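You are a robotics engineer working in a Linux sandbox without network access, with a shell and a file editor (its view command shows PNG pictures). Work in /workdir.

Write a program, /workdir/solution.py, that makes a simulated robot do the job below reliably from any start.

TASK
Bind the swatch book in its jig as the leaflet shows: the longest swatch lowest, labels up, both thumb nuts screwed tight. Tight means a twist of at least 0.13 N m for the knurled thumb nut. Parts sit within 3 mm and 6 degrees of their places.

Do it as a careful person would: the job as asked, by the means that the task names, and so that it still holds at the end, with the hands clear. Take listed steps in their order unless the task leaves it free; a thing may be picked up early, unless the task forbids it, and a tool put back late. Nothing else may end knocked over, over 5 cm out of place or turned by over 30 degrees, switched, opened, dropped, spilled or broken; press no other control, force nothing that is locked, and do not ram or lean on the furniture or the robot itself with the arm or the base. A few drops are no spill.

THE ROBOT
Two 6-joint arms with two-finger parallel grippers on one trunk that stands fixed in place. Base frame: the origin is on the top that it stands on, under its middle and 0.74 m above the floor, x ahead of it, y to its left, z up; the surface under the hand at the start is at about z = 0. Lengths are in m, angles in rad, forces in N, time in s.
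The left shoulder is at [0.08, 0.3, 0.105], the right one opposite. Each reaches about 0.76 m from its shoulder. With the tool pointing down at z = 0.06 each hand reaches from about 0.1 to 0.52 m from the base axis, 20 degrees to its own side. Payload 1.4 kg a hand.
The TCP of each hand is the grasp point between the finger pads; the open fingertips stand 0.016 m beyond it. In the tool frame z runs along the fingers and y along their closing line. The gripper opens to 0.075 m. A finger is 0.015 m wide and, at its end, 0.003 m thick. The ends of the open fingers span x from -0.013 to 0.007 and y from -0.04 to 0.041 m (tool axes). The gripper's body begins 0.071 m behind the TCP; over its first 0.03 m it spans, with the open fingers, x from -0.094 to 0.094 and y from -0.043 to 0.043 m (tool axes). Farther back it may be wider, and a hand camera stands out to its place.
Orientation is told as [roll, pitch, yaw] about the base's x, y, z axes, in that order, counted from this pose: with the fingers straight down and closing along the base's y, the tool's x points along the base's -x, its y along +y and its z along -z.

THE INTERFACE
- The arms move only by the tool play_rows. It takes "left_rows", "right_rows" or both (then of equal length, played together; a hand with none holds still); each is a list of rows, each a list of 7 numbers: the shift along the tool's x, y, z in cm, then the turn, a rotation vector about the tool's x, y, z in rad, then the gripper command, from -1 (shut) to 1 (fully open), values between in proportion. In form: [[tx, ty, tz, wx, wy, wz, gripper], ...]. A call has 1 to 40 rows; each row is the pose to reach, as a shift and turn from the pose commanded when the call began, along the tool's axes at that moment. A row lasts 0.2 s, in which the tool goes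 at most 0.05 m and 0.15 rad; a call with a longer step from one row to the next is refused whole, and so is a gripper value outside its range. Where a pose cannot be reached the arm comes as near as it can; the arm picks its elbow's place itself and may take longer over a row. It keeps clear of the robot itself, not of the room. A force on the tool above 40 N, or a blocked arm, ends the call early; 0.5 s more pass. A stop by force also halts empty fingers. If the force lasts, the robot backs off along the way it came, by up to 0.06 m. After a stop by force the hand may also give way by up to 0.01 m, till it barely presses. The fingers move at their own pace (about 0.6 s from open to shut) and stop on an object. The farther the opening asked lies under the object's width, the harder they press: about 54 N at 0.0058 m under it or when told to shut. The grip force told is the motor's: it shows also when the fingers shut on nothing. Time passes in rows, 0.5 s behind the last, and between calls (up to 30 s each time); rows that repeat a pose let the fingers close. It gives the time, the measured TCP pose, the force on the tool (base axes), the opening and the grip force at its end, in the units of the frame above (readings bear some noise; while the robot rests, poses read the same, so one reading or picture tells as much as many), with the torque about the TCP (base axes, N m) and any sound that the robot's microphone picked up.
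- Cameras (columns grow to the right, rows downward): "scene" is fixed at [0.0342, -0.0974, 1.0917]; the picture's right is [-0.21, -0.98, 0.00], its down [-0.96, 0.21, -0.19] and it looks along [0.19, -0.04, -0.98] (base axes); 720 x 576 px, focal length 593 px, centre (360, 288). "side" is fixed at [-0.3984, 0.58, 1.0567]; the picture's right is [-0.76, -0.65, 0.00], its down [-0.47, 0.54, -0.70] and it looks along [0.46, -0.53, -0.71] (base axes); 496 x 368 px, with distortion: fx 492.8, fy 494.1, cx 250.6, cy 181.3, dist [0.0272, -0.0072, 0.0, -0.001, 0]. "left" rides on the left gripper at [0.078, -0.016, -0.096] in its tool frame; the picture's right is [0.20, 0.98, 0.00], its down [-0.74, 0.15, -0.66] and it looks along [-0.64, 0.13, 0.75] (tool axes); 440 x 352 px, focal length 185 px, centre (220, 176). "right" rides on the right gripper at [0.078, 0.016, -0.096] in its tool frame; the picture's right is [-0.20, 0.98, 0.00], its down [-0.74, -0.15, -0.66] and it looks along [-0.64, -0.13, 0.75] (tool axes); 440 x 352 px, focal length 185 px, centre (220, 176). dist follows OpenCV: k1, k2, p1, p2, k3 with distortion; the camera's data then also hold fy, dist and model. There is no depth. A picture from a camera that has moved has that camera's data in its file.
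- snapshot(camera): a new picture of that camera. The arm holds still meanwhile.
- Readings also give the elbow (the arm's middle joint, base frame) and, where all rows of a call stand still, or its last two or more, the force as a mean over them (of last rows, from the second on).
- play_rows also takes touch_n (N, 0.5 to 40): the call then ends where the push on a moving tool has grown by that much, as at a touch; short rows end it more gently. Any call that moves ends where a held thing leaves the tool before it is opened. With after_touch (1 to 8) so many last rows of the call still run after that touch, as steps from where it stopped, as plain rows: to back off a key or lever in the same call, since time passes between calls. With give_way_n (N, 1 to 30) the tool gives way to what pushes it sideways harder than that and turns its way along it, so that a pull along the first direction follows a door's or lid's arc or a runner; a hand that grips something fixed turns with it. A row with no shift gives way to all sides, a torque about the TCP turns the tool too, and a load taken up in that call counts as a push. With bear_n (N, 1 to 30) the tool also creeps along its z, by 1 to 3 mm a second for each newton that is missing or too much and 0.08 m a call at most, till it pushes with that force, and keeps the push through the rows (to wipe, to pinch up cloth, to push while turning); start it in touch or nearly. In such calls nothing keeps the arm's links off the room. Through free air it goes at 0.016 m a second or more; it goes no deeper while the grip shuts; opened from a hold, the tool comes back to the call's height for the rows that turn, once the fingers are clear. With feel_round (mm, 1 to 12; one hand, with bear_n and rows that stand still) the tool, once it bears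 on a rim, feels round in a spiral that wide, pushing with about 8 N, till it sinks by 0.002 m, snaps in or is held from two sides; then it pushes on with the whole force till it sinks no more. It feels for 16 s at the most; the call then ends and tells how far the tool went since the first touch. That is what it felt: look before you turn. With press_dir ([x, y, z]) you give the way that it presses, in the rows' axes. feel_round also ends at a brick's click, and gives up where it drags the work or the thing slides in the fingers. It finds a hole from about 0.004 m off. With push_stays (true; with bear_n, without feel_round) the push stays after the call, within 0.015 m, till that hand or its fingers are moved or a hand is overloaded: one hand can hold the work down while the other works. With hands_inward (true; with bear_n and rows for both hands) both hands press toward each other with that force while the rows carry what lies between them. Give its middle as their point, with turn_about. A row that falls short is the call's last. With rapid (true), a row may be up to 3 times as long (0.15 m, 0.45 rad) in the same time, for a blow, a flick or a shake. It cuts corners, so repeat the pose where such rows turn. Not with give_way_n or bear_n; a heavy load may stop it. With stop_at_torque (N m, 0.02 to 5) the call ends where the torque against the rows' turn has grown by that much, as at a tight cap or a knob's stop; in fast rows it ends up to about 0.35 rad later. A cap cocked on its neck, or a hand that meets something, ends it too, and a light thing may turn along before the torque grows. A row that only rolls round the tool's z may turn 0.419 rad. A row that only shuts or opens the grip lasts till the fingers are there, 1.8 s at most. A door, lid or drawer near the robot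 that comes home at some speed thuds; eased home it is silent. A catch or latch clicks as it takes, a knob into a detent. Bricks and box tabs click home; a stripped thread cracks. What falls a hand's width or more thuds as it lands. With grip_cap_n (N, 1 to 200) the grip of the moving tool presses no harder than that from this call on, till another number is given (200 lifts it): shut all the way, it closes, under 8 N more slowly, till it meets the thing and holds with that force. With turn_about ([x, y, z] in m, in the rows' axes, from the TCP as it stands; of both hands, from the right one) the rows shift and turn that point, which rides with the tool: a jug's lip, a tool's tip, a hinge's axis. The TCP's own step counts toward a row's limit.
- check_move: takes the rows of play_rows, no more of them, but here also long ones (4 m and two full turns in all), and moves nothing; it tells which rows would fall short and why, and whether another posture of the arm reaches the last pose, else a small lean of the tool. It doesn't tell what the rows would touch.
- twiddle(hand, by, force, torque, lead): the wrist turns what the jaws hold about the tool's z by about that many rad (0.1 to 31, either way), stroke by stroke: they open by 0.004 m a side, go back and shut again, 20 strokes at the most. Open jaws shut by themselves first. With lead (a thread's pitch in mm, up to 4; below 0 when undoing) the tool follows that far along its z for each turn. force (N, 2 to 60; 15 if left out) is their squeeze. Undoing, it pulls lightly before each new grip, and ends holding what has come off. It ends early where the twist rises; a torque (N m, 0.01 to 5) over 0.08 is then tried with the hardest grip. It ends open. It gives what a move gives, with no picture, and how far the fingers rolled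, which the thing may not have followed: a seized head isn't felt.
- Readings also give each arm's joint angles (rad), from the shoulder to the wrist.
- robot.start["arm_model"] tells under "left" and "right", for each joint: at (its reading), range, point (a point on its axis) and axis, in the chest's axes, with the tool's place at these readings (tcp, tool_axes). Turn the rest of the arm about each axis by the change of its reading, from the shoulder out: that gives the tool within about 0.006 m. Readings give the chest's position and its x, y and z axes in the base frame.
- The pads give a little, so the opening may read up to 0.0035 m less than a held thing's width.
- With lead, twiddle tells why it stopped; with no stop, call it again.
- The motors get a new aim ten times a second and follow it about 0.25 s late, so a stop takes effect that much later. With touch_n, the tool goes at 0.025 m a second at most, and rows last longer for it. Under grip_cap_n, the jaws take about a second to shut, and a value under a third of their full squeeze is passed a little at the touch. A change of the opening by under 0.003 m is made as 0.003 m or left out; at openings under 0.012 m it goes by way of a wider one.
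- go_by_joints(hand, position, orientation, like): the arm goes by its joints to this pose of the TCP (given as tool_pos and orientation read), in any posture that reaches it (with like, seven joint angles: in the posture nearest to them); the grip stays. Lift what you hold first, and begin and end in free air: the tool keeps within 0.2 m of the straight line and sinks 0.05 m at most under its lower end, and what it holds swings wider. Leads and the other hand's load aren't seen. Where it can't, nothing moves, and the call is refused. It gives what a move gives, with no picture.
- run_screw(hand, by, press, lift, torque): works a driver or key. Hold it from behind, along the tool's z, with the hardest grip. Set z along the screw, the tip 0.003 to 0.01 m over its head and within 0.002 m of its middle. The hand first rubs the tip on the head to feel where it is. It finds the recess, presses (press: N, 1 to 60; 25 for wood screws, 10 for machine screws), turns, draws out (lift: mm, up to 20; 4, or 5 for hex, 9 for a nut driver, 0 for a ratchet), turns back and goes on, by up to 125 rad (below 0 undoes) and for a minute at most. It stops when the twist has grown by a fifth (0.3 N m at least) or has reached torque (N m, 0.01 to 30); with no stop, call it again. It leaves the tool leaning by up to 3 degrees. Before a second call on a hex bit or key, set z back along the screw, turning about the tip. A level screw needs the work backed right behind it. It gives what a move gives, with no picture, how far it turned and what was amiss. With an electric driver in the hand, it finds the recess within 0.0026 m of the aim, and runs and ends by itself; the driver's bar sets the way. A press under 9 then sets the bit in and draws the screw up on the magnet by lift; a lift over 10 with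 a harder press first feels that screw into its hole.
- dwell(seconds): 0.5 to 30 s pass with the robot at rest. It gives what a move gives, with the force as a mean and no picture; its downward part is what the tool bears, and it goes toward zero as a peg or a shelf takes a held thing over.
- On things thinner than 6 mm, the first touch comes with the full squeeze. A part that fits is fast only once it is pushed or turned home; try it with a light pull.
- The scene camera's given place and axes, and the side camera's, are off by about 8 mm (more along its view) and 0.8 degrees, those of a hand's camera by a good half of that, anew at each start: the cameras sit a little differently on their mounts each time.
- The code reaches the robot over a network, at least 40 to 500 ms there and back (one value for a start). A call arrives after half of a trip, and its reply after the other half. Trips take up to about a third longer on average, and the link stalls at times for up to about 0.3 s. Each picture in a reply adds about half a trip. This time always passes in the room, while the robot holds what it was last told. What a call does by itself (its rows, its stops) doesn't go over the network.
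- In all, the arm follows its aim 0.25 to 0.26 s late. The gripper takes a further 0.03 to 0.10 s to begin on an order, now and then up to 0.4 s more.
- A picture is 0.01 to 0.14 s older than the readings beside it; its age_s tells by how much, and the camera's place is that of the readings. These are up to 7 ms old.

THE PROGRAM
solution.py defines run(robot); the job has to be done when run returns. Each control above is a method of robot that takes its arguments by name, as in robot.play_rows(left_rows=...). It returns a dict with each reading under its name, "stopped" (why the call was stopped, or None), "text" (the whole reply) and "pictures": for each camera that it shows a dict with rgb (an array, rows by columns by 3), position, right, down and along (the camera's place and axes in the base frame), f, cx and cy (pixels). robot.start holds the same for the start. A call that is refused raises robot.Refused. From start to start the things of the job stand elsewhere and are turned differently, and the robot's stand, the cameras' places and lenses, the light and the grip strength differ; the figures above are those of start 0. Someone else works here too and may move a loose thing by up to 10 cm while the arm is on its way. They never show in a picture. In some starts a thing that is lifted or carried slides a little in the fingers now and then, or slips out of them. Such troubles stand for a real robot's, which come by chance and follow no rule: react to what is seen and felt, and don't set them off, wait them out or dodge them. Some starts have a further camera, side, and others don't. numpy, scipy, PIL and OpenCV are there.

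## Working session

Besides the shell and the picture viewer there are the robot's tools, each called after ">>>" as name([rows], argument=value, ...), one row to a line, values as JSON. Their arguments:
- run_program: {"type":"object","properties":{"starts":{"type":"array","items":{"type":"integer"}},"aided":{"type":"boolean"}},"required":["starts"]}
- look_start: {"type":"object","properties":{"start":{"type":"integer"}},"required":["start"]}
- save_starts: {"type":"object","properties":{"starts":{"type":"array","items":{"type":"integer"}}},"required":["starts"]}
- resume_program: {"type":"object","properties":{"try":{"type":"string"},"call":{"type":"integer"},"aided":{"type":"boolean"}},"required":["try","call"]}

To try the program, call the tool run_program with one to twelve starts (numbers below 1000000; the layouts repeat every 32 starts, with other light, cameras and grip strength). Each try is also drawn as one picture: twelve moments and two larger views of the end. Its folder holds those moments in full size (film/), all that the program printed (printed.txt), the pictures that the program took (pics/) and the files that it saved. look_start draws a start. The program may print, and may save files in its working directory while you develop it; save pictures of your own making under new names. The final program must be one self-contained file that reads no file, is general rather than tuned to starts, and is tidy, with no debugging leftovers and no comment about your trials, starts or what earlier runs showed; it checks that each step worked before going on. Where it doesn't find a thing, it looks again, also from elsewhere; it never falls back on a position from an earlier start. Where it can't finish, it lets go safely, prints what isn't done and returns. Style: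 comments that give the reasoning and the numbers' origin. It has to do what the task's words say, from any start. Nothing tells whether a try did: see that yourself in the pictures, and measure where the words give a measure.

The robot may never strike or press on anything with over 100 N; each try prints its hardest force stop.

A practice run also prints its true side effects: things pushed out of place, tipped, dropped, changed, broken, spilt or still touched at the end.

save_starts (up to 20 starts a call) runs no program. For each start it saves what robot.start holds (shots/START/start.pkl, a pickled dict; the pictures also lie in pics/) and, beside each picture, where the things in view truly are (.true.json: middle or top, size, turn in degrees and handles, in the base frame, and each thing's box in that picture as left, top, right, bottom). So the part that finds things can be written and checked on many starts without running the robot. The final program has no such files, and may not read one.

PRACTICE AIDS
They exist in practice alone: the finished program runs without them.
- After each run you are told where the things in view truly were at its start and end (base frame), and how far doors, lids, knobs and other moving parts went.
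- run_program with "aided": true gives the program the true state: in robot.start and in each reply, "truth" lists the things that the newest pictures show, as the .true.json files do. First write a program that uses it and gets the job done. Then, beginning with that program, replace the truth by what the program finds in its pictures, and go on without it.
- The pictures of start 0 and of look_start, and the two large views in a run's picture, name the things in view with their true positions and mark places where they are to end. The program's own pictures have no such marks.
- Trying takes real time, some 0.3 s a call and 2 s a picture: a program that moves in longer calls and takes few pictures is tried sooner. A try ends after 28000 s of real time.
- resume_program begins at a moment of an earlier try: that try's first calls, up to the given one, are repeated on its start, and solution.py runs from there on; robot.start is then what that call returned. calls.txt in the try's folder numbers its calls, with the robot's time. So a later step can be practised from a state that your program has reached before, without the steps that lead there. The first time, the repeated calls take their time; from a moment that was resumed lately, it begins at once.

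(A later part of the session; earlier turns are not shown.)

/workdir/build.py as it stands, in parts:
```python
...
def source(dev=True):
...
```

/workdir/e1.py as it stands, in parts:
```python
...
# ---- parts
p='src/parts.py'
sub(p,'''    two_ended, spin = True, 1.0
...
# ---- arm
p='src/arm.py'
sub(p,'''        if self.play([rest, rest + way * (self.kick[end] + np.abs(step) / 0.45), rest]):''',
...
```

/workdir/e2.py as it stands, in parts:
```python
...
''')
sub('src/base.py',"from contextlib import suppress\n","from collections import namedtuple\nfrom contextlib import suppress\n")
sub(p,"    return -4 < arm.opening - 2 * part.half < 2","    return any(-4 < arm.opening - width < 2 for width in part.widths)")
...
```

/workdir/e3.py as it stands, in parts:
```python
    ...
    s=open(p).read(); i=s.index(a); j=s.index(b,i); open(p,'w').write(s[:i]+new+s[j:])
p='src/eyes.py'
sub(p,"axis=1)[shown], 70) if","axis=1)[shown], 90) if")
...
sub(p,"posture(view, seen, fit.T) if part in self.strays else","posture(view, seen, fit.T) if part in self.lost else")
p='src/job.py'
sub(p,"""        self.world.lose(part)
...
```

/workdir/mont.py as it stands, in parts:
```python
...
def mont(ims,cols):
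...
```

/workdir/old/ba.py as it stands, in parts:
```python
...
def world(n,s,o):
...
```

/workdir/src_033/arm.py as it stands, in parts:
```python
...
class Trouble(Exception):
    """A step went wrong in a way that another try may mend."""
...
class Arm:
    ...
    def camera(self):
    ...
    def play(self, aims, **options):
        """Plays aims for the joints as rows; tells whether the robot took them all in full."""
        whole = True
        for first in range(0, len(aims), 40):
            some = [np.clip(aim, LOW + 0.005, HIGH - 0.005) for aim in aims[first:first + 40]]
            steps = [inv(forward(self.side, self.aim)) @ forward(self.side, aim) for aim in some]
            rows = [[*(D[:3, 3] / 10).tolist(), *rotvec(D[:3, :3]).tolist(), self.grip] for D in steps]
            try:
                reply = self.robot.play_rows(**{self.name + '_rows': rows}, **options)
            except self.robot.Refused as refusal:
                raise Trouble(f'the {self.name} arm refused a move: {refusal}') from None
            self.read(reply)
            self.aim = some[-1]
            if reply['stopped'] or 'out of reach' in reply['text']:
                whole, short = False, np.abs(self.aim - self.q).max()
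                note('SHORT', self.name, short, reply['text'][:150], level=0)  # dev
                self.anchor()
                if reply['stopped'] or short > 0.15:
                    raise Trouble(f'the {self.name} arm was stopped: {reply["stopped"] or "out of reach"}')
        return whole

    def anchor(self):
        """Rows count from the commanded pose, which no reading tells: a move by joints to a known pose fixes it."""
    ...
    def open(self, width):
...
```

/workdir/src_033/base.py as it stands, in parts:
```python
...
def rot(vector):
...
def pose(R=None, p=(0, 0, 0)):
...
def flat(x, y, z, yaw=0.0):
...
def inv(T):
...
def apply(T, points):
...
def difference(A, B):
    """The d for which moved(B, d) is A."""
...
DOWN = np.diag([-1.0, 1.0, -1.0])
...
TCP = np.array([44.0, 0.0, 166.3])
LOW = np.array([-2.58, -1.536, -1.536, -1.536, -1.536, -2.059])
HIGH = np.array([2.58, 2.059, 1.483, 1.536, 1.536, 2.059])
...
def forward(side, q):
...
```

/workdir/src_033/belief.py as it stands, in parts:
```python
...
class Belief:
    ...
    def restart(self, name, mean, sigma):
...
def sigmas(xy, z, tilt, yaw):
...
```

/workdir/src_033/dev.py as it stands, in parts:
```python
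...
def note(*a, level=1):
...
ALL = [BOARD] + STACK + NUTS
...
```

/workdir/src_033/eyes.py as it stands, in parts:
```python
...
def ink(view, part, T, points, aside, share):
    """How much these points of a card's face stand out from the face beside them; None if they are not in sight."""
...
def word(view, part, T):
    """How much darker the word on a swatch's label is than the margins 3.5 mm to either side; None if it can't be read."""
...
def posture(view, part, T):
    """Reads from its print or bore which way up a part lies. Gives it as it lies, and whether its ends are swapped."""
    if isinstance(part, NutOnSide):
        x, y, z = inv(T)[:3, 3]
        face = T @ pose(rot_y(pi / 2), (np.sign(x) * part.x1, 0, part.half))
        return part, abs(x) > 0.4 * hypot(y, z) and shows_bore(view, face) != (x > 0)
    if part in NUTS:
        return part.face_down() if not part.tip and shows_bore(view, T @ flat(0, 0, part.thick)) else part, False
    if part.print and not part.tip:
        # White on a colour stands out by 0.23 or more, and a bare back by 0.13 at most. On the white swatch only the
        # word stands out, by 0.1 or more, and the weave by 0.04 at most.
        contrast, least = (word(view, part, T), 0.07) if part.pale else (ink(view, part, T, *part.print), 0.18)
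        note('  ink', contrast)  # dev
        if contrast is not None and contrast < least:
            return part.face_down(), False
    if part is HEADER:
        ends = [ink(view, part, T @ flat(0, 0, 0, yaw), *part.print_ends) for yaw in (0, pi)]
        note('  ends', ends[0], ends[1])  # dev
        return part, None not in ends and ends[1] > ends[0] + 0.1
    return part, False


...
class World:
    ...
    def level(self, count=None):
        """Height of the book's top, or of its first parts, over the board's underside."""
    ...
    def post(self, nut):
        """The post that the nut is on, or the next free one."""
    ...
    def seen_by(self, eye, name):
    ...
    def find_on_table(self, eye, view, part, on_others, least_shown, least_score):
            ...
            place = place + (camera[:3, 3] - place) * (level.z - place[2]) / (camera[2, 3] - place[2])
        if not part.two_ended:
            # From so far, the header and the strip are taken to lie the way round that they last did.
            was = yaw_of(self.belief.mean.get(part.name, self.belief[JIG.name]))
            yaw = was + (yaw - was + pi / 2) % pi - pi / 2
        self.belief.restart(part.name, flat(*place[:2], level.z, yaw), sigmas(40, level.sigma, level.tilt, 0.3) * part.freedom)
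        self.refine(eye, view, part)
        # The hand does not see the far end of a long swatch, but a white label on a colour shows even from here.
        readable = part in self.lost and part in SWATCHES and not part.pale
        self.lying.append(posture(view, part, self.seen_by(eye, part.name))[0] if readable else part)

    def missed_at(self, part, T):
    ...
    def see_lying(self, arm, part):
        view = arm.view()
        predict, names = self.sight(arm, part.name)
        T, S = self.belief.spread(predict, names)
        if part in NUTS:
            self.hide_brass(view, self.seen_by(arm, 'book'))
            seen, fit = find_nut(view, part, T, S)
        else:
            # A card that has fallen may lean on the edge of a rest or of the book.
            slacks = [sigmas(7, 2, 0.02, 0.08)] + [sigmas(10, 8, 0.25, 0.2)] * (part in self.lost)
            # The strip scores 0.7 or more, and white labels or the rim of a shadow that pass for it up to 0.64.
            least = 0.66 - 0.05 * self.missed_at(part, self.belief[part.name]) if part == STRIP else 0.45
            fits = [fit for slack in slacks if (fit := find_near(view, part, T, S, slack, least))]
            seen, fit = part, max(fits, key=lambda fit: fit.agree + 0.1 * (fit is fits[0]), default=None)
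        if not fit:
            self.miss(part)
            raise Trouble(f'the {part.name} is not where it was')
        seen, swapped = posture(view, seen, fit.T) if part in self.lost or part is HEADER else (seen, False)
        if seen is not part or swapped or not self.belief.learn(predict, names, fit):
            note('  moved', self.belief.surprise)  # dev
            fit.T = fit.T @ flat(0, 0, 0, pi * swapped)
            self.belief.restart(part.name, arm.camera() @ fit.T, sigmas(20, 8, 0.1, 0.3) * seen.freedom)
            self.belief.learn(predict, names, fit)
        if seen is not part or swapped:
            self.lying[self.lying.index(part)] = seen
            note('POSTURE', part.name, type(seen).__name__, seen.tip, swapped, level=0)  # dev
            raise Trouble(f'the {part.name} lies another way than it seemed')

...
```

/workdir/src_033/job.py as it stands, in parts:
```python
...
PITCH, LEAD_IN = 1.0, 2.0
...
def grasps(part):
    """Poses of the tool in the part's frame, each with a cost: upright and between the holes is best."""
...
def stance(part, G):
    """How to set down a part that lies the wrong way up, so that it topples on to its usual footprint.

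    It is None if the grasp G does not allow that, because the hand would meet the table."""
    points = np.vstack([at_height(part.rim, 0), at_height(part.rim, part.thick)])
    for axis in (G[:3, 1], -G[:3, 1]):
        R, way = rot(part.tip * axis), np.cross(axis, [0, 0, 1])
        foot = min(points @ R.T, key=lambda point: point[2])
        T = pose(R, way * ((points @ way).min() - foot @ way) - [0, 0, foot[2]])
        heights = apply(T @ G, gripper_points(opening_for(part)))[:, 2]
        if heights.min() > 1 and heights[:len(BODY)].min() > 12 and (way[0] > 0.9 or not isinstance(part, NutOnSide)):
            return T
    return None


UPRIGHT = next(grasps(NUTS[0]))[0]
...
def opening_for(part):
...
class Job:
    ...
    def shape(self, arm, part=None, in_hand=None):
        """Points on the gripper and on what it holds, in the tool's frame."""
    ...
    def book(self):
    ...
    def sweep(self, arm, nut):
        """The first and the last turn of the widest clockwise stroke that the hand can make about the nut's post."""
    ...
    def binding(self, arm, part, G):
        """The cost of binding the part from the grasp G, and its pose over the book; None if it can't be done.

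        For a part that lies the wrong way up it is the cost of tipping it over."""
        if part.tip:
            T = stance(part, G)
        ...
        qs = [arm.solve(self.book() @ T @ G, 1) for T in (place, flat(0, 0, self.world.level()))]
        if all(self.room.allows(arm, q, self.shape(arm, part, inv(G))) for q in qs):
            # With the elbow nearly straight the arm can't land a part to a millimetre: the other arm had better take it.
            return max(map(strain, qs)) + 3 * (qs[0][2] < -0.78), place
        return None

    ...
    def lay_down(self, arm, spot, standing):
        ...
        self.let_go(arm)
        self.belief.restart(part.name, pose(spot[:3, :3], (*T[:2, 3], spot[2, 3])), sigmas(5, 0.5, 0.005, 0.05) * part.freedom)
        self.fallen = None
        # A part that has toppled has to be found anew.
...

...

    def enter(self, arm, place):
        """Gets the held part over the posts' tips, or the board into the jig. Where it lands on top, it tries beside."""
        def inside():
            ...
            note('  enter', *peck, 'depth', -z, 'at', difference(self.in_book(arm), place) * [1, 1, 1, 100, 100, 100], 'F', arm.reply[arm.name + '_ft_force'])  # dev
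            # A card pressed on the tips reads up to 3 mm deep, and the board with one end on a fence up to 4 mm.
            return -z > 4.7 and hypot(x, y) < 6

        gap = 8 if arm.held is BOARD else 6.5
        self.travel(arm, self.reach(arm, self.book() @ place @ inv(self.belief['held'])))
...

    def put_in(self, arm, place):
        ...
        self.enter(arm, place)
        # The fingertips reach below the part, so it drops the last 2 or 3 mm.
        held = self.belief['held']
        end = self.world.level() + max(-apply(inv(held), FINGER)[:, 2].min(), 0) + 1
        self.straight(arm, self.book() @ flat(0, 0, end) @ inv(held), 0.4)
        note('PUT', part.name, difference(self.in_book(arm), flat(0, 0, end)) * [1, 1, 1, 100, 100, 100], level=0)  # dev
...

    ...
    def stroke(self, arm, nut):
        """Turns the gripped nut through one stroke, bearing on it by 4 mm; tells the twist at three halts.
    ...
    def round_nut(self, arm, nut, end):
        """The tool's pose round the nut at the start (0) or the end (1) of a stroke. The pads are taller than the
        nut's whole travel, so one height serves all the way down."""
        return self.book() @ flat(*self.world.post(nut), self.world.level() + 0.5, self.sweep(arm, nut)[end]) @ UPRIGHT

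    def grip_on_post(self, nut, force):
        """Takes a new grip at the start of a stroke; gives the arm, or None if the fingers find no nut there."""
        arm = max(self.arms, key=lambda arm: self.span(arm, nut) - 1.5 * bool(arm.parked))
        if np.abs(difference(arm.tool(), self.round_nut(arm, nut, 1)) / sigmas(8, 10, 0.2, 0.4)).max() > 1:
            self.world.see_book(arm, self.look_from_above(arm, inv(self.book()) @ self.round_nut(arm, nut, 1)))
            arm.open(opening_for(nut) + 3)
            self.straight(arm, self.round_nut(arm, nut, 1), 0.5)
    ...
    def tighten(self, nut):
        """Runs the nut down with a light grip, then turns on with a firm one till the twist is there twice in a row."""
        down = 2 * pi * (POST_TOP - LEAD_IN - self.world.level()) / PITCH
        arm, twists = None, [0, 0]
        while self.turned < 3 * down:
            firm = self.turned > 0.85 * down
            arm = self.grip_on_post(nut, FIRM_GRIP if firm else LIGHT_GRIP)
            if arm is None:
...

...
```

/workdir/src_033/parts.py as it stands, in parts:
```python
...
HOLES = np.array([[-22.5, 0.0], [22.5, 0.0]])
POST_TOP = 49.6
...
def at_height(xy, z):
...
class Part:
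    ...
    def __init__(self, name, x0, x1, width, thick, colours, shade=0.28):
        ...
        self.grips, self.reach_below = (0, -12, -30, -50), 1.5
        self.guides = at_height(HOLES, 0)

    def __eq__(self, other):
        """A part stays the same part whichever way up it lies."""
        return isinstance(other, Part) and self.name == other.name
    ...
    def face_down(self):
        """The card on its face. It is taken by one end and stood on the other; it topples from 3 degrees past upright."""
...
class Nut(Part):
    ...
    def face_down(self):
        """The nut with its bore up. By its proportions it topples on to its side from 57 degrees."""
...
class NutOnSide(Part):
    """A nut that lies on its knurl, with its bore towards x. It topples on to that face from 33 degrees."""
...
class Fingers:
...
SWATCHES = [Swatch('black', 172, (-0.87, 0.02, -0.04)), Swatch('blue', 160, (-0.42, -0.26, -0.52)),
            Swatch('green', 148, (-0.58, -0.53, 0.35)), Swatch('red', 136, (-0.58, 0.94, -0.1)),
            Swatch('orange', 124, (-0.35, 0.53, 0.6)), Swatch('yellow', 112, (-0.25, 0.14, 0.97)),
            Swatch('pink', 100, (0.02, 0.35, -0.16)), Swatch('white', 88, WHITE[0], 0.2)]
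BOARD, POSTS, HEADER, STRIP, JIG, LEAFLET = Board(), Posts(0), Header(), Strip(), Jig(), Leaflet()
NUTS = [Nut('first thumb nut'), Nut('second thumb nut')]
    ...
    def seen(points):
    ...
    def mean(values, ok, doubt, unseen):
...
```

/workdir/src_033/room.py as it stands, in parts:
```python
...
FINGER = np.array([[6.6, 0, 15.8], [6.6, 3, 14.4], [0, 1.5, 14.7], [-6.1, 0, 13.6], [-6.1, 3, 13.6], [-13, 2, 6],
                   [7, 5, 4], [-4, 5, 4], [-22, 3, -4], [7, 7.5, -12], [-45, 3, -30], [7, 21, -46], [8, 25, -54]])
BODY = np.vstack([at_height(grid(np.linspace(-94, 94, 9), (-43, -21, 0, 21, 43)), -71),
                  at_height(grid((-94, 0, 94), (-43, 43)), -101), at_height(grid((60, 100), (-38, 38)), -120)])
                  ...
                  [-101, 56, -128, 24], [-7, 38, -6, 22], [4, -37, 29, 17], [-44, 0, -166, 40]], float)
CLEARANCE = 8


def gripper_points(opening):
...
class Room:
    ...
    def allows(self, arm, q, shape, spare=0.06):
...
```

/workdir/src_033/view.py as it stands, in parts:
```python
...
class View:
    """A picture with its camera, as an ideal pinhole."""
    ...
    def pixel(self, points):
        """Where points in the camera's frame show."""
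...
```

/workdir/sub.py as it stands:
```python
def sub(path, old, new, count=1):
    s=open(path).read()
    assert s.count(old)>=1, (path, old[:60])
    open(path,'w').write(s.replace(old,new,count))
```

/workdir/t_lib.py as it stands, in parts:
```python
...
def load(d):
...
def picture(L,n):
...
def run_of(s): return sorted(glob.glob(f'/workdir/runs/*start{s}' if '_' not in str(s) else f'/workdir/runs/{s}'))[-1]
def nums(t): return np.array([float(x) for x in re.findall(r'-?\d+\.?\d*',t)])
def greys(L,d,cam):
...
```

View /workdir/v/a.png

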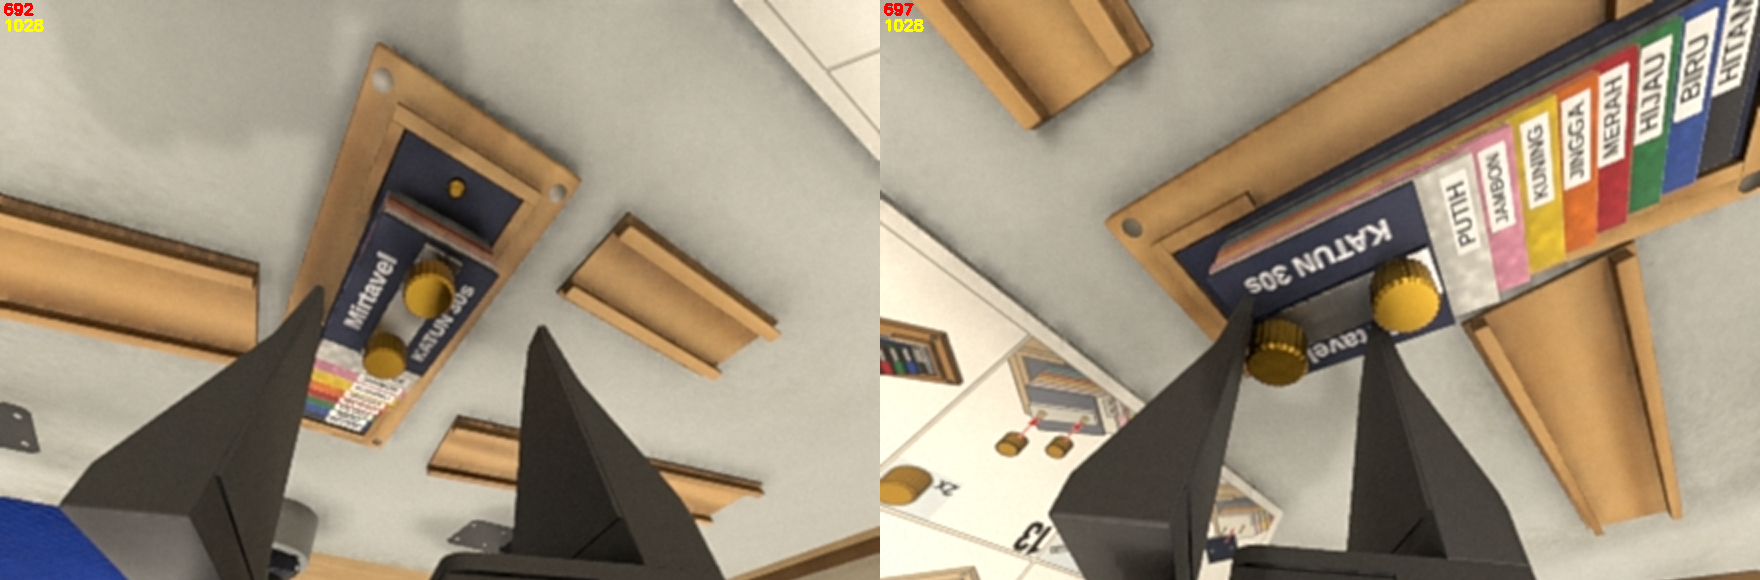

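```bash
cd /workdir && cat > e4.py <<'EOF'
from sub import sub
# elbow never near straight
sub('src/base.py',"LOW = np.array([-2.58, -1.536, -1.536, -1.536, -1.536, -2.059])","LOW = np.array([-2.58, -1.536, -1.1, -1.536, -1.536, -2.059])")
# guard
sub('src/arm.py',"""            if reply['stopped'] or 'out of reach' in reply['text']:
                whole, short = False, np.abs(self.aim - self.q).max()
                note('SHORT', self.name, short, reply['text'][:150], level=0)  # dev
                self.anchor()
                if reply['stopped'] or short > 0.15:
                    raise Trouble(f'the {self.name} arm was stopped: {reply["stopped"] or "out of reach"}')
""","""            # Friction and a gentle push leave the tool up to 25 mm and 0.1 rad behind its aim; more means it is caught.
            lag = difference(forward(self.side, self.aim), forward(self.side, self.q))
            caught = np.linalg.norm(lag[:3]) > 35 or np.linalg.norm(lag[3:]) > 0.15
            if reply['stopped'] or caught or 'out of reach' in reply['text']:
                whole = False
                note('SHORT', self.name, lag, 'out of reach' in reply['text'], level=0)  # dev
                self.anchor()
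                if reply['stopped'] or caught:
                    raise Trouble(f'the {self.name} arm was stopped: {reply["stopped"] or "it fell far short of its aim"}')
""")
# straight elbow: relay
sub('src/job.py',"""        if all(self.room.allows(arm, q, self.shape(arm, part, inv(G))) for q in qs):
            # With the elbow nearly straight the arm can't land a part to a millimetre: the other arm had better take it.
            return max(map(strain, qs)) + 3 * (qs[0][2] < -0.78), place
""","""        # With the elbow nearly straight the arm can't land a part to a millimetre: the other arm has to take it on.
        if all(self.room.allows(arm, q, self.shape(arm, part, inv(G))) for q in qs) and qs[0][2] > -0.78:
            return max(map(strain, qs)), place
""")
# depth with fingertips below
sub('src/job.py',"""            # A card pressed on the tips reads up to 3 mm deep, and the board with one end on a fence up to 4 mm.
            return -z > 4.7 and hypot(x, y) < 6
""","""            # A card pressed on the tips reads up to 3 mm deep, and the board with one end on a fence up to 4 mm.
            # But nothing gets deeper than to where the fingertips land.
            return -z > min(4.7, place[2, 3] - self.release_height()) and hypot(x, y) < 6
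""")
sub('src/job.py',"""        # The fingertips reach below the part, so it drops the last 2 or 3 mm.
        held = self.belief['held']
        end = self.world.level() + max(-apply(inv(held), FINGER)[:, 2].min(), 0) + 1
""","""        held, end = self.belief['held'], self.release_height()
""")
sub('src/job.py',"""    def enter(self, arm, place):
""","""    def release_height(self):
        \"\"\"The held part's height when the fingertips are 1 mm over the book. It drops the last 2 or 3 mm.\"\"\"
        return self.world.level() + max(-apply(inv(self.belief['held']), FINGER)[:, 2].min(), 0) + 1

    def enter(self, arm, place):
""")
# laid part is as unsure as the arm
sub('src/job.py',"""        self.belief.restart(part.name, pose(spot[:3, :3], (*T[:2, 3], spot[2, 3])), sigmas(5, 0.5, 0.005, 0.05) * part.freedom)
""","""        self.belief.restart(part.name, pose(spot[:3, :3], (*T[:2, 3], spot[2, 3])), sigmas(0.7 * gap, 0.5, 0.005, 0.06) * part.freedom)
""")
# stance: motor housing
sub('src/job.py',"""        heights = apply(T @ G, gripper_points(opening_for(part)))[:, 2]
        if heights.min() > 1 and heights[:len(BODY)].min() > 12 and (way[0] > 0.9 or not isinstance(part, NutOnSide)):
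            return T
""","""        heights = apply(T @ G, np.vstack([MOTOR, gripper_points(opening_for(part))]))[:, 2]
        if heights.min() > 1 and heights[:len(BODY) + 1].min() > 12 and (way[0] > 0.9 or not isinstance(part, NutOnSide)):
            return T
""")
sub('src/room.py',"""CLEARANCE = 8
""","""# The gripper's motor stands out behind the body, opposite the camera. With the hand level it is the lowest point.
MOTOR = np.array([-130, 0, -128])
CLEARANCE = 8
""")
# ends of a swatch
sub('src/parts.py',"""        self.guides = at_height(HOLES, 0)

    def __eq__""","""        self.guides = at_height(HOLES, 0)
        self.end_for_end = flat(x0 + x1, 0, 0, pi)

    def __eq__""")
sub('src/eyes.py',"""        contrast, least = (word(view, part, T), 0.07) if part.pale else (ink(view, part, T, *part.print), 0.18)
        note('  ink', contrast)  # dev
        if contrast is not None and contrast < least:
            return part.face_down(), False
    if part is HEADER:
        ends = [ink(view, part, T @ flat(0, 0, 0, yaw), *part.print_ends) for yaw in (0, pi)]
""","""        least = 0.07 if part.pale else 0.18
        here, there = (word(view, part, U) if part.pale else ink(view, part, U, *part.print) for U in (T, T @ part.end_for_end))
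        note('  ink', here, there)  # dev
        if here is not None and here < least:
            return (part, True) if there is not None and there > 1.3 * least else (part.face_down(), False)
    if part is HEADER:
        ends = [ink(view, part, U, *part.print_ends) for U in (T, T @ part.end_for_end)]
""")
sub('src/eyes.py',"""        readable = part in self.lost and part in SWATCHES and not part.pale
        self.lying.append(posture(view, part, self.seen_by(eye, part.name))[0] if readable else part)
""","""        if part in self.lost and part in SWATCHES and not part.pale:
            part, swapped = posture(view, part, self.seen_by(eye, part.name))
            if swapped:
                self.belief.mean[part.name] = self.belief[part.name] @ part.end_for_end
        self.lying.append(part)
""")
sub('src/eyes.py',"""            fit.T = fit.T @ flat(0, 0, 0, pi * swapped)
""","""            fit.T = fit.T @ seen.end_for_end if swapped else fit.T
""")
# nut height
sub('src/job.py',"""        \"\"\"The tool's pose round the nut at the start (0) or the end (1) of a stroke. The pads are taller than the
        nut's whole travel, so one height serves all the way down.\"\"\"
        return self.book() @ flat(*self.world.post(nut), self.world.level() + 0.5, self.sweep(arm, nut)[end]) @ UPRIGHT
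""","""        \"\"\"The tool's pose round the nut at the start (0) or the end (1) of a stroke.

        While the nut is high the fingertips keep further off the strip, but they would still hold it if it were down.\"\"\"
        height = self.world.level() + 0.5 + 3 * max(1 - self.run_down(), 0)
        return self.book() @ flat(*self.world.post(nut), height, self.sweep(arm, nut)[end]) @ UPRIGHT

    def run_down(self):
        \"\"\"How far the nut has been turned, as a share of what brings it down on the strip.\"\"\"
        return self.turned / (2 * pi) * PITCH / (POST_TOP - LEAD_IN - self.world.level())
""")
sub('src/job.py',"""        down = 2 * pi * (POST_TOP - LEAD_IN - self.world.level()) / PITCH
        arm, twists = None, [0, 0]
        while self.turned < 3 * down:
            firm = self.turned > 0.85 * down
""","""        arm, twists = None, [0, 0]
        while self.run_down() < 3:
            firm = self.run_down() > 0.85
""")
EOF
python e4.py && python build.py && cat t_layouts.py
```

```text
2355 lines
from t_lib import *
import json
cv2.setNumThreads(1)
class R:
    Refused=Exception
    def __init__(s,start): s.start=start
def layout(k):
    seen={}
    for s in range(k,300,32):
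        for f in glob.glob(f'/workdir/shots/{s}/**/*.true.json',recursive=True):
            j=json.load(open(f))
            for t in (j if isinstance(j,list) else j['things']): seen[(t['name'],tuple(int(round(50*x)) for x in t['centre'][:2]))]=t
    return list(seen.values())
def true_pose(t,part):
    c=np.array(t['centre'])*1e3; z=0 if part in NUTS or part is BOARD else c[2]-part.thick/2
    return flat(c[0],c[1],z,radians(t['yaw']+90))@flat(-(part.x0+part.x1)/2,0,0)
class NoTable:
    coloured=None
    def at(s,i,p): return np.zeros(len(p))
if __name__=='__main__':
  rng=np.random.default_rng(0)
  for k in range(int(sys.argv[1]),32,2):
    things=layout(k); J=None
    for s in range(k,300,32):
        if os.path.exists(f'cases/{s}.pkl'):
            st,pic,_=pickle.load(open(f'cases/{s}.pkl','rb')); J=Job(R(st))
            if J.world.find_jig(J.overview,View(pic,[]),0.5): break
            J=None
    if J is None:
        for f in glob.glob('cases/0*_start*.pkl'):
            if int(re.search(r'start(\d+)',f)[1])%32==k:
                st,pic,_=pickle.load(open(f,'rb')); J=Job(R(st))
                if J.world.find_jig(J.overview,View(pic,[]),0.5): break
    if J is None or JIG.name not in J.belief.mean: print(k,'no jig'); continue
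    J.table=NoTable(); out=[]
    J.belief.P*=0.02
    for part in [BOARD]+STACK+NUTS[:1]:
        for t in [t for t in things if ('thumb nut' if part in NUTS else part.name) in t['name']]:
            T=true_pose(t,part); costs=[]
            for trial in range(8):
                for a in J.arms: J.belief.mean[a.errors][9:12]=rng.normal(0,[.04,.03,.06])
                J.belief.restart(part.name,flat(*rng.normal(0,[9,4]),0)@T,sigmas(1,1,.01,.01)); J.sweeps={}
                o=J.pickings(part); costs.append(o[0].cost if o else 99)
                if trial==0 and costs[0]<3: break
            if max(costs)>7: out.append(f"{part.name[:5]}{T[:2,3].round()} {np.round(costs).astype(int)}")
    print(k,J.belief['jig'][:2,3].round(),*out,flush=True)
```

```bash
cd /workdir && python - <<'EOF'
from sub import sub
sub('t_layouts.py',"""        for t in [t for t in things if""","""        bs=sorted(2*c+b[0] for a in J.arms for G,c in grasps(part) if (b:=J.binding(a,part,G)))
        if len(bs)<3 or bs[0]>1: out.append(f'BIND {part.name} {len(bs)} {np.round(bs[:2],1)}')
        for t in [t for t in things if""")
EOF
(python t_layouts.py 0 > o1.txt 2>&1 & python t_layouts.py 1 > o2.txt 2>&1; wait); cat o1.txt o2.txt | sort -n; python - <<'EOF'
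import sys; sys.path.insert(0,'/workdir')
from t_lib import *
for p in [s.face_down() for s in SWATCHES]+[HEADER.face_down(),NUTS[0].face_down(),NutOnSide(NUTS[0])]:
    ok=[(round(np.degrees(asin(-G[0,2]))),round(G[0,3]),round(np.degrees(acos(-(T@G)[2,2])))) for G,c in grasps(p) if (T:=stance(p,G)) is not None]
    print(p.name,len(ok),ok[:9])
EOF
```

```text
0 [ 300. -103.]
1 [287. -48.]
2 [ 231. -606.]
3 [332. 203.]
4 [279.  -2.]
5 [286.  -7.]
6 [304. 192.]
7 [287. 195.]
8 [ 326. -202.] first[ 578. -473.] [5 5 8 5 5 8 5 5]
9 [ 320. -105.]
10 [296. 109.]
11 [286.  -9.]
12 [292.  30.] first[ 128. -255.] [ 6  6  4  6 26  6  5  4]
13 [ 244. -115.]
14 [ 337. -123.]
15 [325. 218.]
16 [312. -86.]
17 [304. 192.]
18 [ 300. -215.]
19 [ 247. -604.]
20 [298. -54.]
21 [ 298. -203.]
22 [ 303. -197.]
23 [300.  -5.]
24 [303. 179.]
25 [ 319. -116.]
26 [307.  13.]
27 [289. 188.]
28 [310. 104.]
29 [290. 208.]
30 [322.   2.]
31 [312.   3.]
black swatch 54 [(0, -130, 98), (0, 30, 98), (0, 0, 98), (-10, -133, 88), (-10, 27, 108), (10, 32, 88), (10, 2, 88), (10, -10, 88), (-20, -135, 78)]
blue swatch 48 [(0, 30, 98), (-10, -121, 88), (-10, 27, 108), (10, 32, 88), (10, 2, 88), (10, -10, 88), (-20, -123, 78), (20, 34, 78), (20, 4, 78)]
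green swatch 42 [(0, 30, 98), (-10, -109, 88), (10, 32, 88), (10, 2, 88), (-20, -111, 78), (20, 34, 78), (20, 4, 78), (20, -8, 78), (-30, -112, 68)]
red swatch 33 [(10, 32, 88), (-20, -99, 78), (20, 34, 78), (20, 4, 78), (20, -8, 78), (-30, -100, 68), (-30, -56, 68), (30, 36, 68), (30, 6, 68)]
orange swatch 29 [(10, 32, 88), (-20, -87, 78), (20, 34, 78), (20, 4, 78), (-30, -88, 68), (-30, -56, 68), (30, 36, 68), (30, 6, 68), (30, -6, 68)]
yellow swatch 21 [(20, 34, 78), (-30, -76, 68), (-30, -56, 68), (30, 36, 68), (30, 6, 68), (-36, -78, 62), (-36, -37, 62), (-36, -57, 62), (36, 37, 62)]
pink swatch 18 [(20, 34, 78), (-30, -64, 68), (-30, -56, 68), (30, 36, 68), (-36, -66, 62), (-36, -37, 62), (-36, -57, 62), (36, 37, 62), (36, 7, 62)]
white swatch 14 [(-30, -52, 68), (-30, -56, 68), (30, 36, 68), (-36, -54, 62), (-36, -37, 62), (-36, -57, 62), (36, 37, 62), (30, 36, 68), (-30, -52, 68)]
header card 4 [(-36, -37, 62), (36, 37, 62), (36, 37, 62), (-36, -37, 62)]
first thumb nut 24 [(-36, -7, 36), (36, 7, 36), (-31, -6, 36), (31, 6, 36), (-17, -4, 36), (17, 4, 36), (0, 0, 36), (0, 0, 36), (17, 4, 36)]
first thumb nut 6 [(-20, -4, 40), (-30, -6, 30), (-36, -7, 24), (-20, -4, 40), (-30, -6, 30), (-36, -7, 24)]
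```

```bash
cd /workdir && cat > t_edge.py <<'EOF'
from t_lib import *
from mont import mont
d=run_of('033_start1029'); L=load(d); ims=[]
for n in sorted(L['pic']):
    if n<570: continue
    c=L['calls'][n-1]; p=picture(L,n); 
    v=View(p,greys(L,d,c[1]['camera'])); X=apply(inv(v.T),[408,-104,13.]); uv=v.pixel(X)
    if X[2]>0 and 20<uv[0]<v.rgb.shape[1]-20 and 20<uv[1]<v.rgb.shape[0]-20:
        r=int(70*v.focal[0]/X[2])+6
        im=cv2.getRectSubPix(np.ascontiguousarray(p['rgb'][...,::-1]),(2*r,2*r),tuple(map(float,uv))); im=cv2.resize(im,(330,330),interpolation=cv2.INTER_CUBIC)
        cv2.putText(im,f'{n} {c[1]["camera"]} {X[2]:.0f}',(3,15),0,.5,(0,0,255),2); ims.append(im)
print(len(ims)); ims=ims[::max(len(ims)//18,1)][:18]; cv2.imwrite('v/a.png',mont(ims,6))
EOF
python t_edge.py
```

```text
66
```

View /workdir/v/a.png

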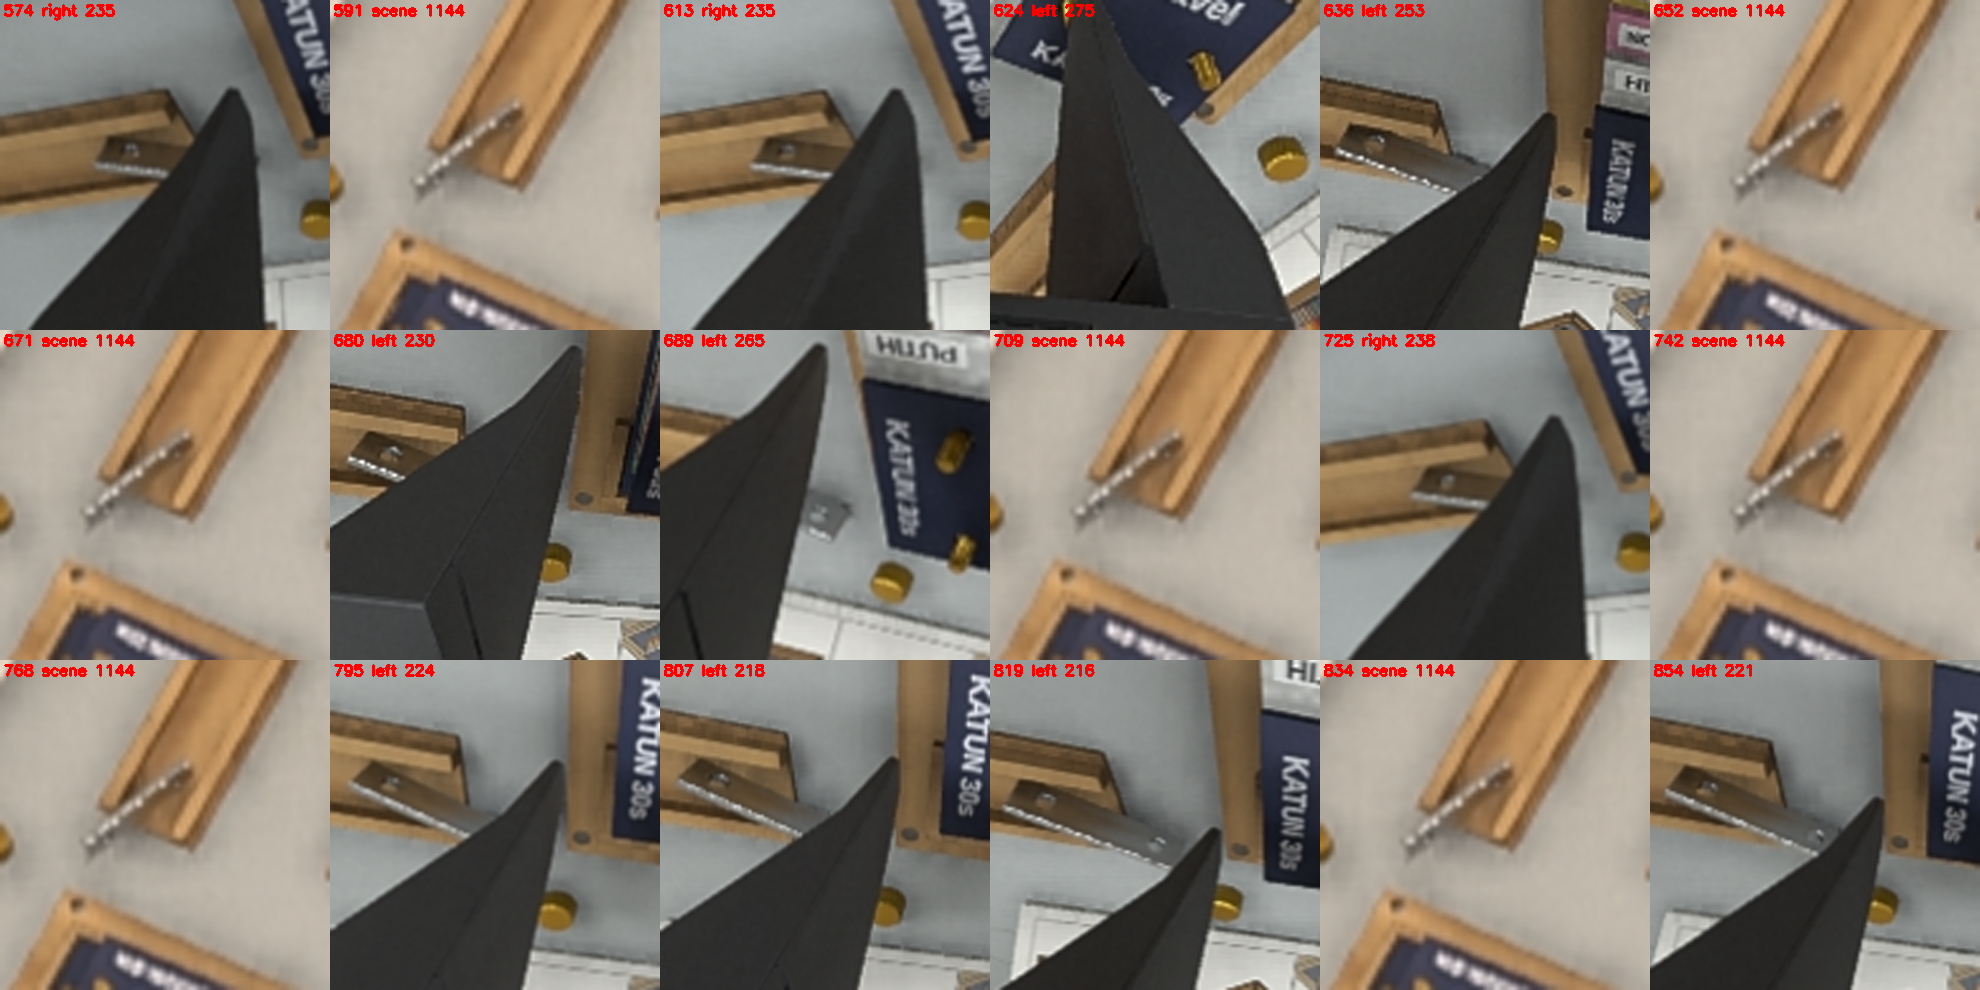

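```bash
cd /workdir && cat > t_depth.py <<'EOF'
from t_lib import *
rows=[]
for d in sorted(glob.glob('runs/02[4-9]_*')+glob.glob('runs/03[0134]_*')):
    try: L=pickle.load(open(d+'/log.pkl','rb'))
    except Exception: continue
    cur=None; want=False
    for l,n,t in L['notes']:
        if t.startswith('PICK'): name=' '.join(t.split()[1:3]); cur=None; want=False
        if t.startswith('  shut'): want=True
        if t.startswith('  held') and want:
            want=False; v=nums(t); H=pose(rot(v[3:6]/100)@DOWN,v[:3]); part=next(p for p in ALL if p.name.startswith(name))
            tips=apply(inv(H),FINGER[:5]*[1,0,1])[:,2]; cur=[d[5:],n,name,part.thick-tips.min(),False]; rows.append(cur)
        if t.startswith('TROUBLE') and 'held thing left' in t and cur: cur[-1]=True; cur=None
        if t.startswith('PUT') or t.startswith('  laid'): cur=None
c=[r for r in rows if 'thumb' not in r[2]]; x=np.array([r[3] for r in c]); s=np.array([r[4] for r in c])
for a,b in zip([-9,2,2.5,3,3.5,4,5,6],[2,2.5,3,3.5,4,5,6,30]): k=(x>=a)&(x<b); print(a,b,k.sum(),s[k].sum())
print([r for r in c if r[3]<2.6])
c=[r for r in rows if 'thumb' in r[2]]; print(np.round(sorted(r[3] for r in c if r[4]),1), np.percentile([r[3] for r in c],[2,10,50,90]))
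EOF
python t_depth.py
```

```text
-9 2 22 3
2 2.5 9 1
2.5 3 11 0
3 3.5 108 4
3.5 4 153 6
4 5 120 0
5 6 120 3
6 30 221 7
[['024_start89', 34, 'back board', np.float64(2.1289208137624684), False], ['024_start91', 170, 'red swatch', np.float64(1.825846083419469), False], ['024_start92', 405, 'white swatch', np.float64(1.1997461074361642), False], ['024_start94', 621, 'white swatch', np.float64(1.1425688109260346), True], ['024_start95', 30, 'white swatch', np.float64(1.2425543433306832), False], ['030_start19', 392, 'white swatch', np.float64(2.0742782150382446), False], ['030_start236', 275, 'orange swatch', np.float64(1.341898773718949), False], ['030_start239', 34, 'back board', np.float64(1.1727586384706332), False], ['030_start240', 222, 'green swatch', np.float64(1.936674855816383), False], ['030_start298', 715, 'back board', np.float64(2.072259905909617), True], ['030_start89', 35, 'back board', np.float64(0.8145676380986022), False], ['030_start89', 502, 'white swatch', np.float64(2.4698845854753078), False], ['031_start1002', 418, 'black swatch', np.float64(1.9836281733931678), False], ['031_start1004', 228, 'orange swatch', np.float64(1.4415084737664259), False], ['031_start236', 239, 'orange swatch', np.float64(1.080664403655815), False], ['031_start239', 34, 'back board', np.float64(1.6287112219089992), False], ['033_start1029', 33, 'back board', np.float64(1.8889555389573283), False], ['033_start1029', 242, 'orange swatch', np.float64(2.0188081704757916), False], ['033_start1029', 565, 'binding strip', np.float64(1.885972682955872), True], ['033_start1031', 36, 'back board', np.float64(2.5801587719273713), False], ['033_start1037', 401, 'white swatch', np.float64(1.3924934025518603), True], ['033_start1038', 327, 'white swatch', np.float64(0.9441014611869711),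 False], ['033_start1041', 35, 'back board', np.float64(2.474995797299281), False], ['034_start1033', 364, 'white swatch', np.float64(1.8925726158307814), False], ['034_start1047', 376, 'white swatch', np.float64(2.412121388564735), False], ['034_start1048', 366, 'white swatch', np.float64(1.8862657893147308), False], ['034_start1050', 433, 'white swatch', np.float64(1.35573721034541), False], ['034_start1051', 214, 'red swatch', np.float64(1.7188567391152105), False], ['034_start1051', 418, 'yellow swatch', np.float64(2.179911698136559), False], ['034_start1051', 461, 'yellow swatch', np.float64(2.230115283695122), False], ['034_start1052', 376, 'white swatch', np.float64(1.440339621922604), False], ['034_start1053', 221, 'red swatch', np.float64(1.8124093391964529), False]]
[9.1 9.2 9.2] [ 6.83  8.2   9.81 11.31]
```

```bash
cd /workdir && cat > t_lint.py <<'EOF'
import ast,build,collections,re
s=build.source(False); t=ast.parse(s)
loads=collections.Counter(); stores={}
for n in ast.walk(t):
    if isinstance(n,ast.Name): (loads.update([n.id]) if isinstance(n.ctx,ast.Load) else stores.setdefault(n.id,n.lineno))
    elif isinstance(n,ast.Attribute): (loads.update([n.attr]) if isinstance(n.ctx,ast.Load) else stores.setdefault(n.attr,n.lineno))
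    elif isinstance(n,(ast.FunctionDef,ast.ClassDef)): stores.setdefault(n.name,n.lineno)
    elif isinstance(n,(ast.Import,ast.ImportFrom)):
        for a in n.names: stores.setdefault(a.asname or a.name,n.lineno)
print('unused',[(k,v) for k,v in stores.items() if not loads[k] and not k.startswith('_')])
for f in ast.walk(t):
    if isinstance(f,ast.FunctionDef):
        L={n.id for n in ast.walk(f) if isinstance(n,ast.Name) and isinstance(n.ctx,ast.Load)}
        S={n.id for n in ast.walk(f) if isinstance(n,ast.Name) and isinstance(n.ctx,ast.Store)}|{a.arg for a in f.args.args}
        u=S-L-{'_','self'}
        if u: print('local unused',f.name,f.lineno,u)
import builtins
undefined={k for n in ast.walk(t) if isinstance(n,ast.Name) and (k:=n.id) not in stores and not hasattr(builtins,k)}-{a.arg for n in ast.walk(t) if isinstance(n,ast.arguments) for a in n.args+n.kwonlyargs+[x for x in (n.vararg,n.kwarg) if x]}
print('undefined',undefined)
ls=s.splitlines(); print(len(ls),'lines; over 120:',sum(len(l)>120 for l in ls),'max',max(map(len,ls)))
print('no docstring:',[f.name for f in ast.walk(t) if isinstance(f,(ast.FunctionDef,ast.ClassDef)) and not ast.get_docstring(f) and f.end_lineno-f.lineno>7 and f.name!='__init__'])
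EOF
python t_lint.py; python -c "
import pickle
st=pickle.load(open('/workdir/shots/0/start.pkl','rb')); print(st['arm_model']['left'])"
```

```text
unused [('run', 2246), ('PIN_TOP', 255)]
local unused find_near 1138 {'scores'}
local unused probes 338 {'poses'}
local unused outline 532 {'eye'}
undefined {'refusal'}
2258 lines; over 120: 51 max 135
no docstring: ['Header', 'Strip', 'Board', 'Nut', 'Job', 'run', 'outline', 'outline', '_slope', 'read', 'find_jig', 'see_lying', 'pick', 'lay_down', 'put_in']
{'at': [0.01134, 0.43214, 0.0, 1.3357, 1.37323, 1.5495, 0.01606], 'range': [[-2.58309, 3.01942], [-1.53589, 2.05949], [0.0, 0.0], [0.03491, 3.05433], [-1.53589, 1.53589], [0.03491, 3.10669], [-2.05949, 2.05949]], 'point': [[0.06, 0.3, -0.0409], [0.08, 0.2997, 0.0], [0.08, 0.2997, 0.0], [0.1906, 0.2985, 0.2398], [0.4426, 0.2957, 0.2506], [0.4821, 0.2952, 0.1766], [0.4426, 0.2949, 0.1413]], 'axis': [[0.0, 0.0, -1.0], [0.0113, 0.9999, 0.0], [0.0, 0.0, 0.0], [0.0113, 0.9999, 0.0], [0.0113, 0.9999, 0.0], [0.9999, -0.0113, 0.0004], [-0.0002, 0.0212, 0.9998]], 'slides': [False, False, False, False, False, False, False], 'tcp': [0.3986, 0.2919, 0.0104], 'tool_axes': [[-1.0, -0.0048, -0.0001], [-0.0048, 0.9998, -0.0212], [0.0002, -0.0212, -0.9998]]}
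```

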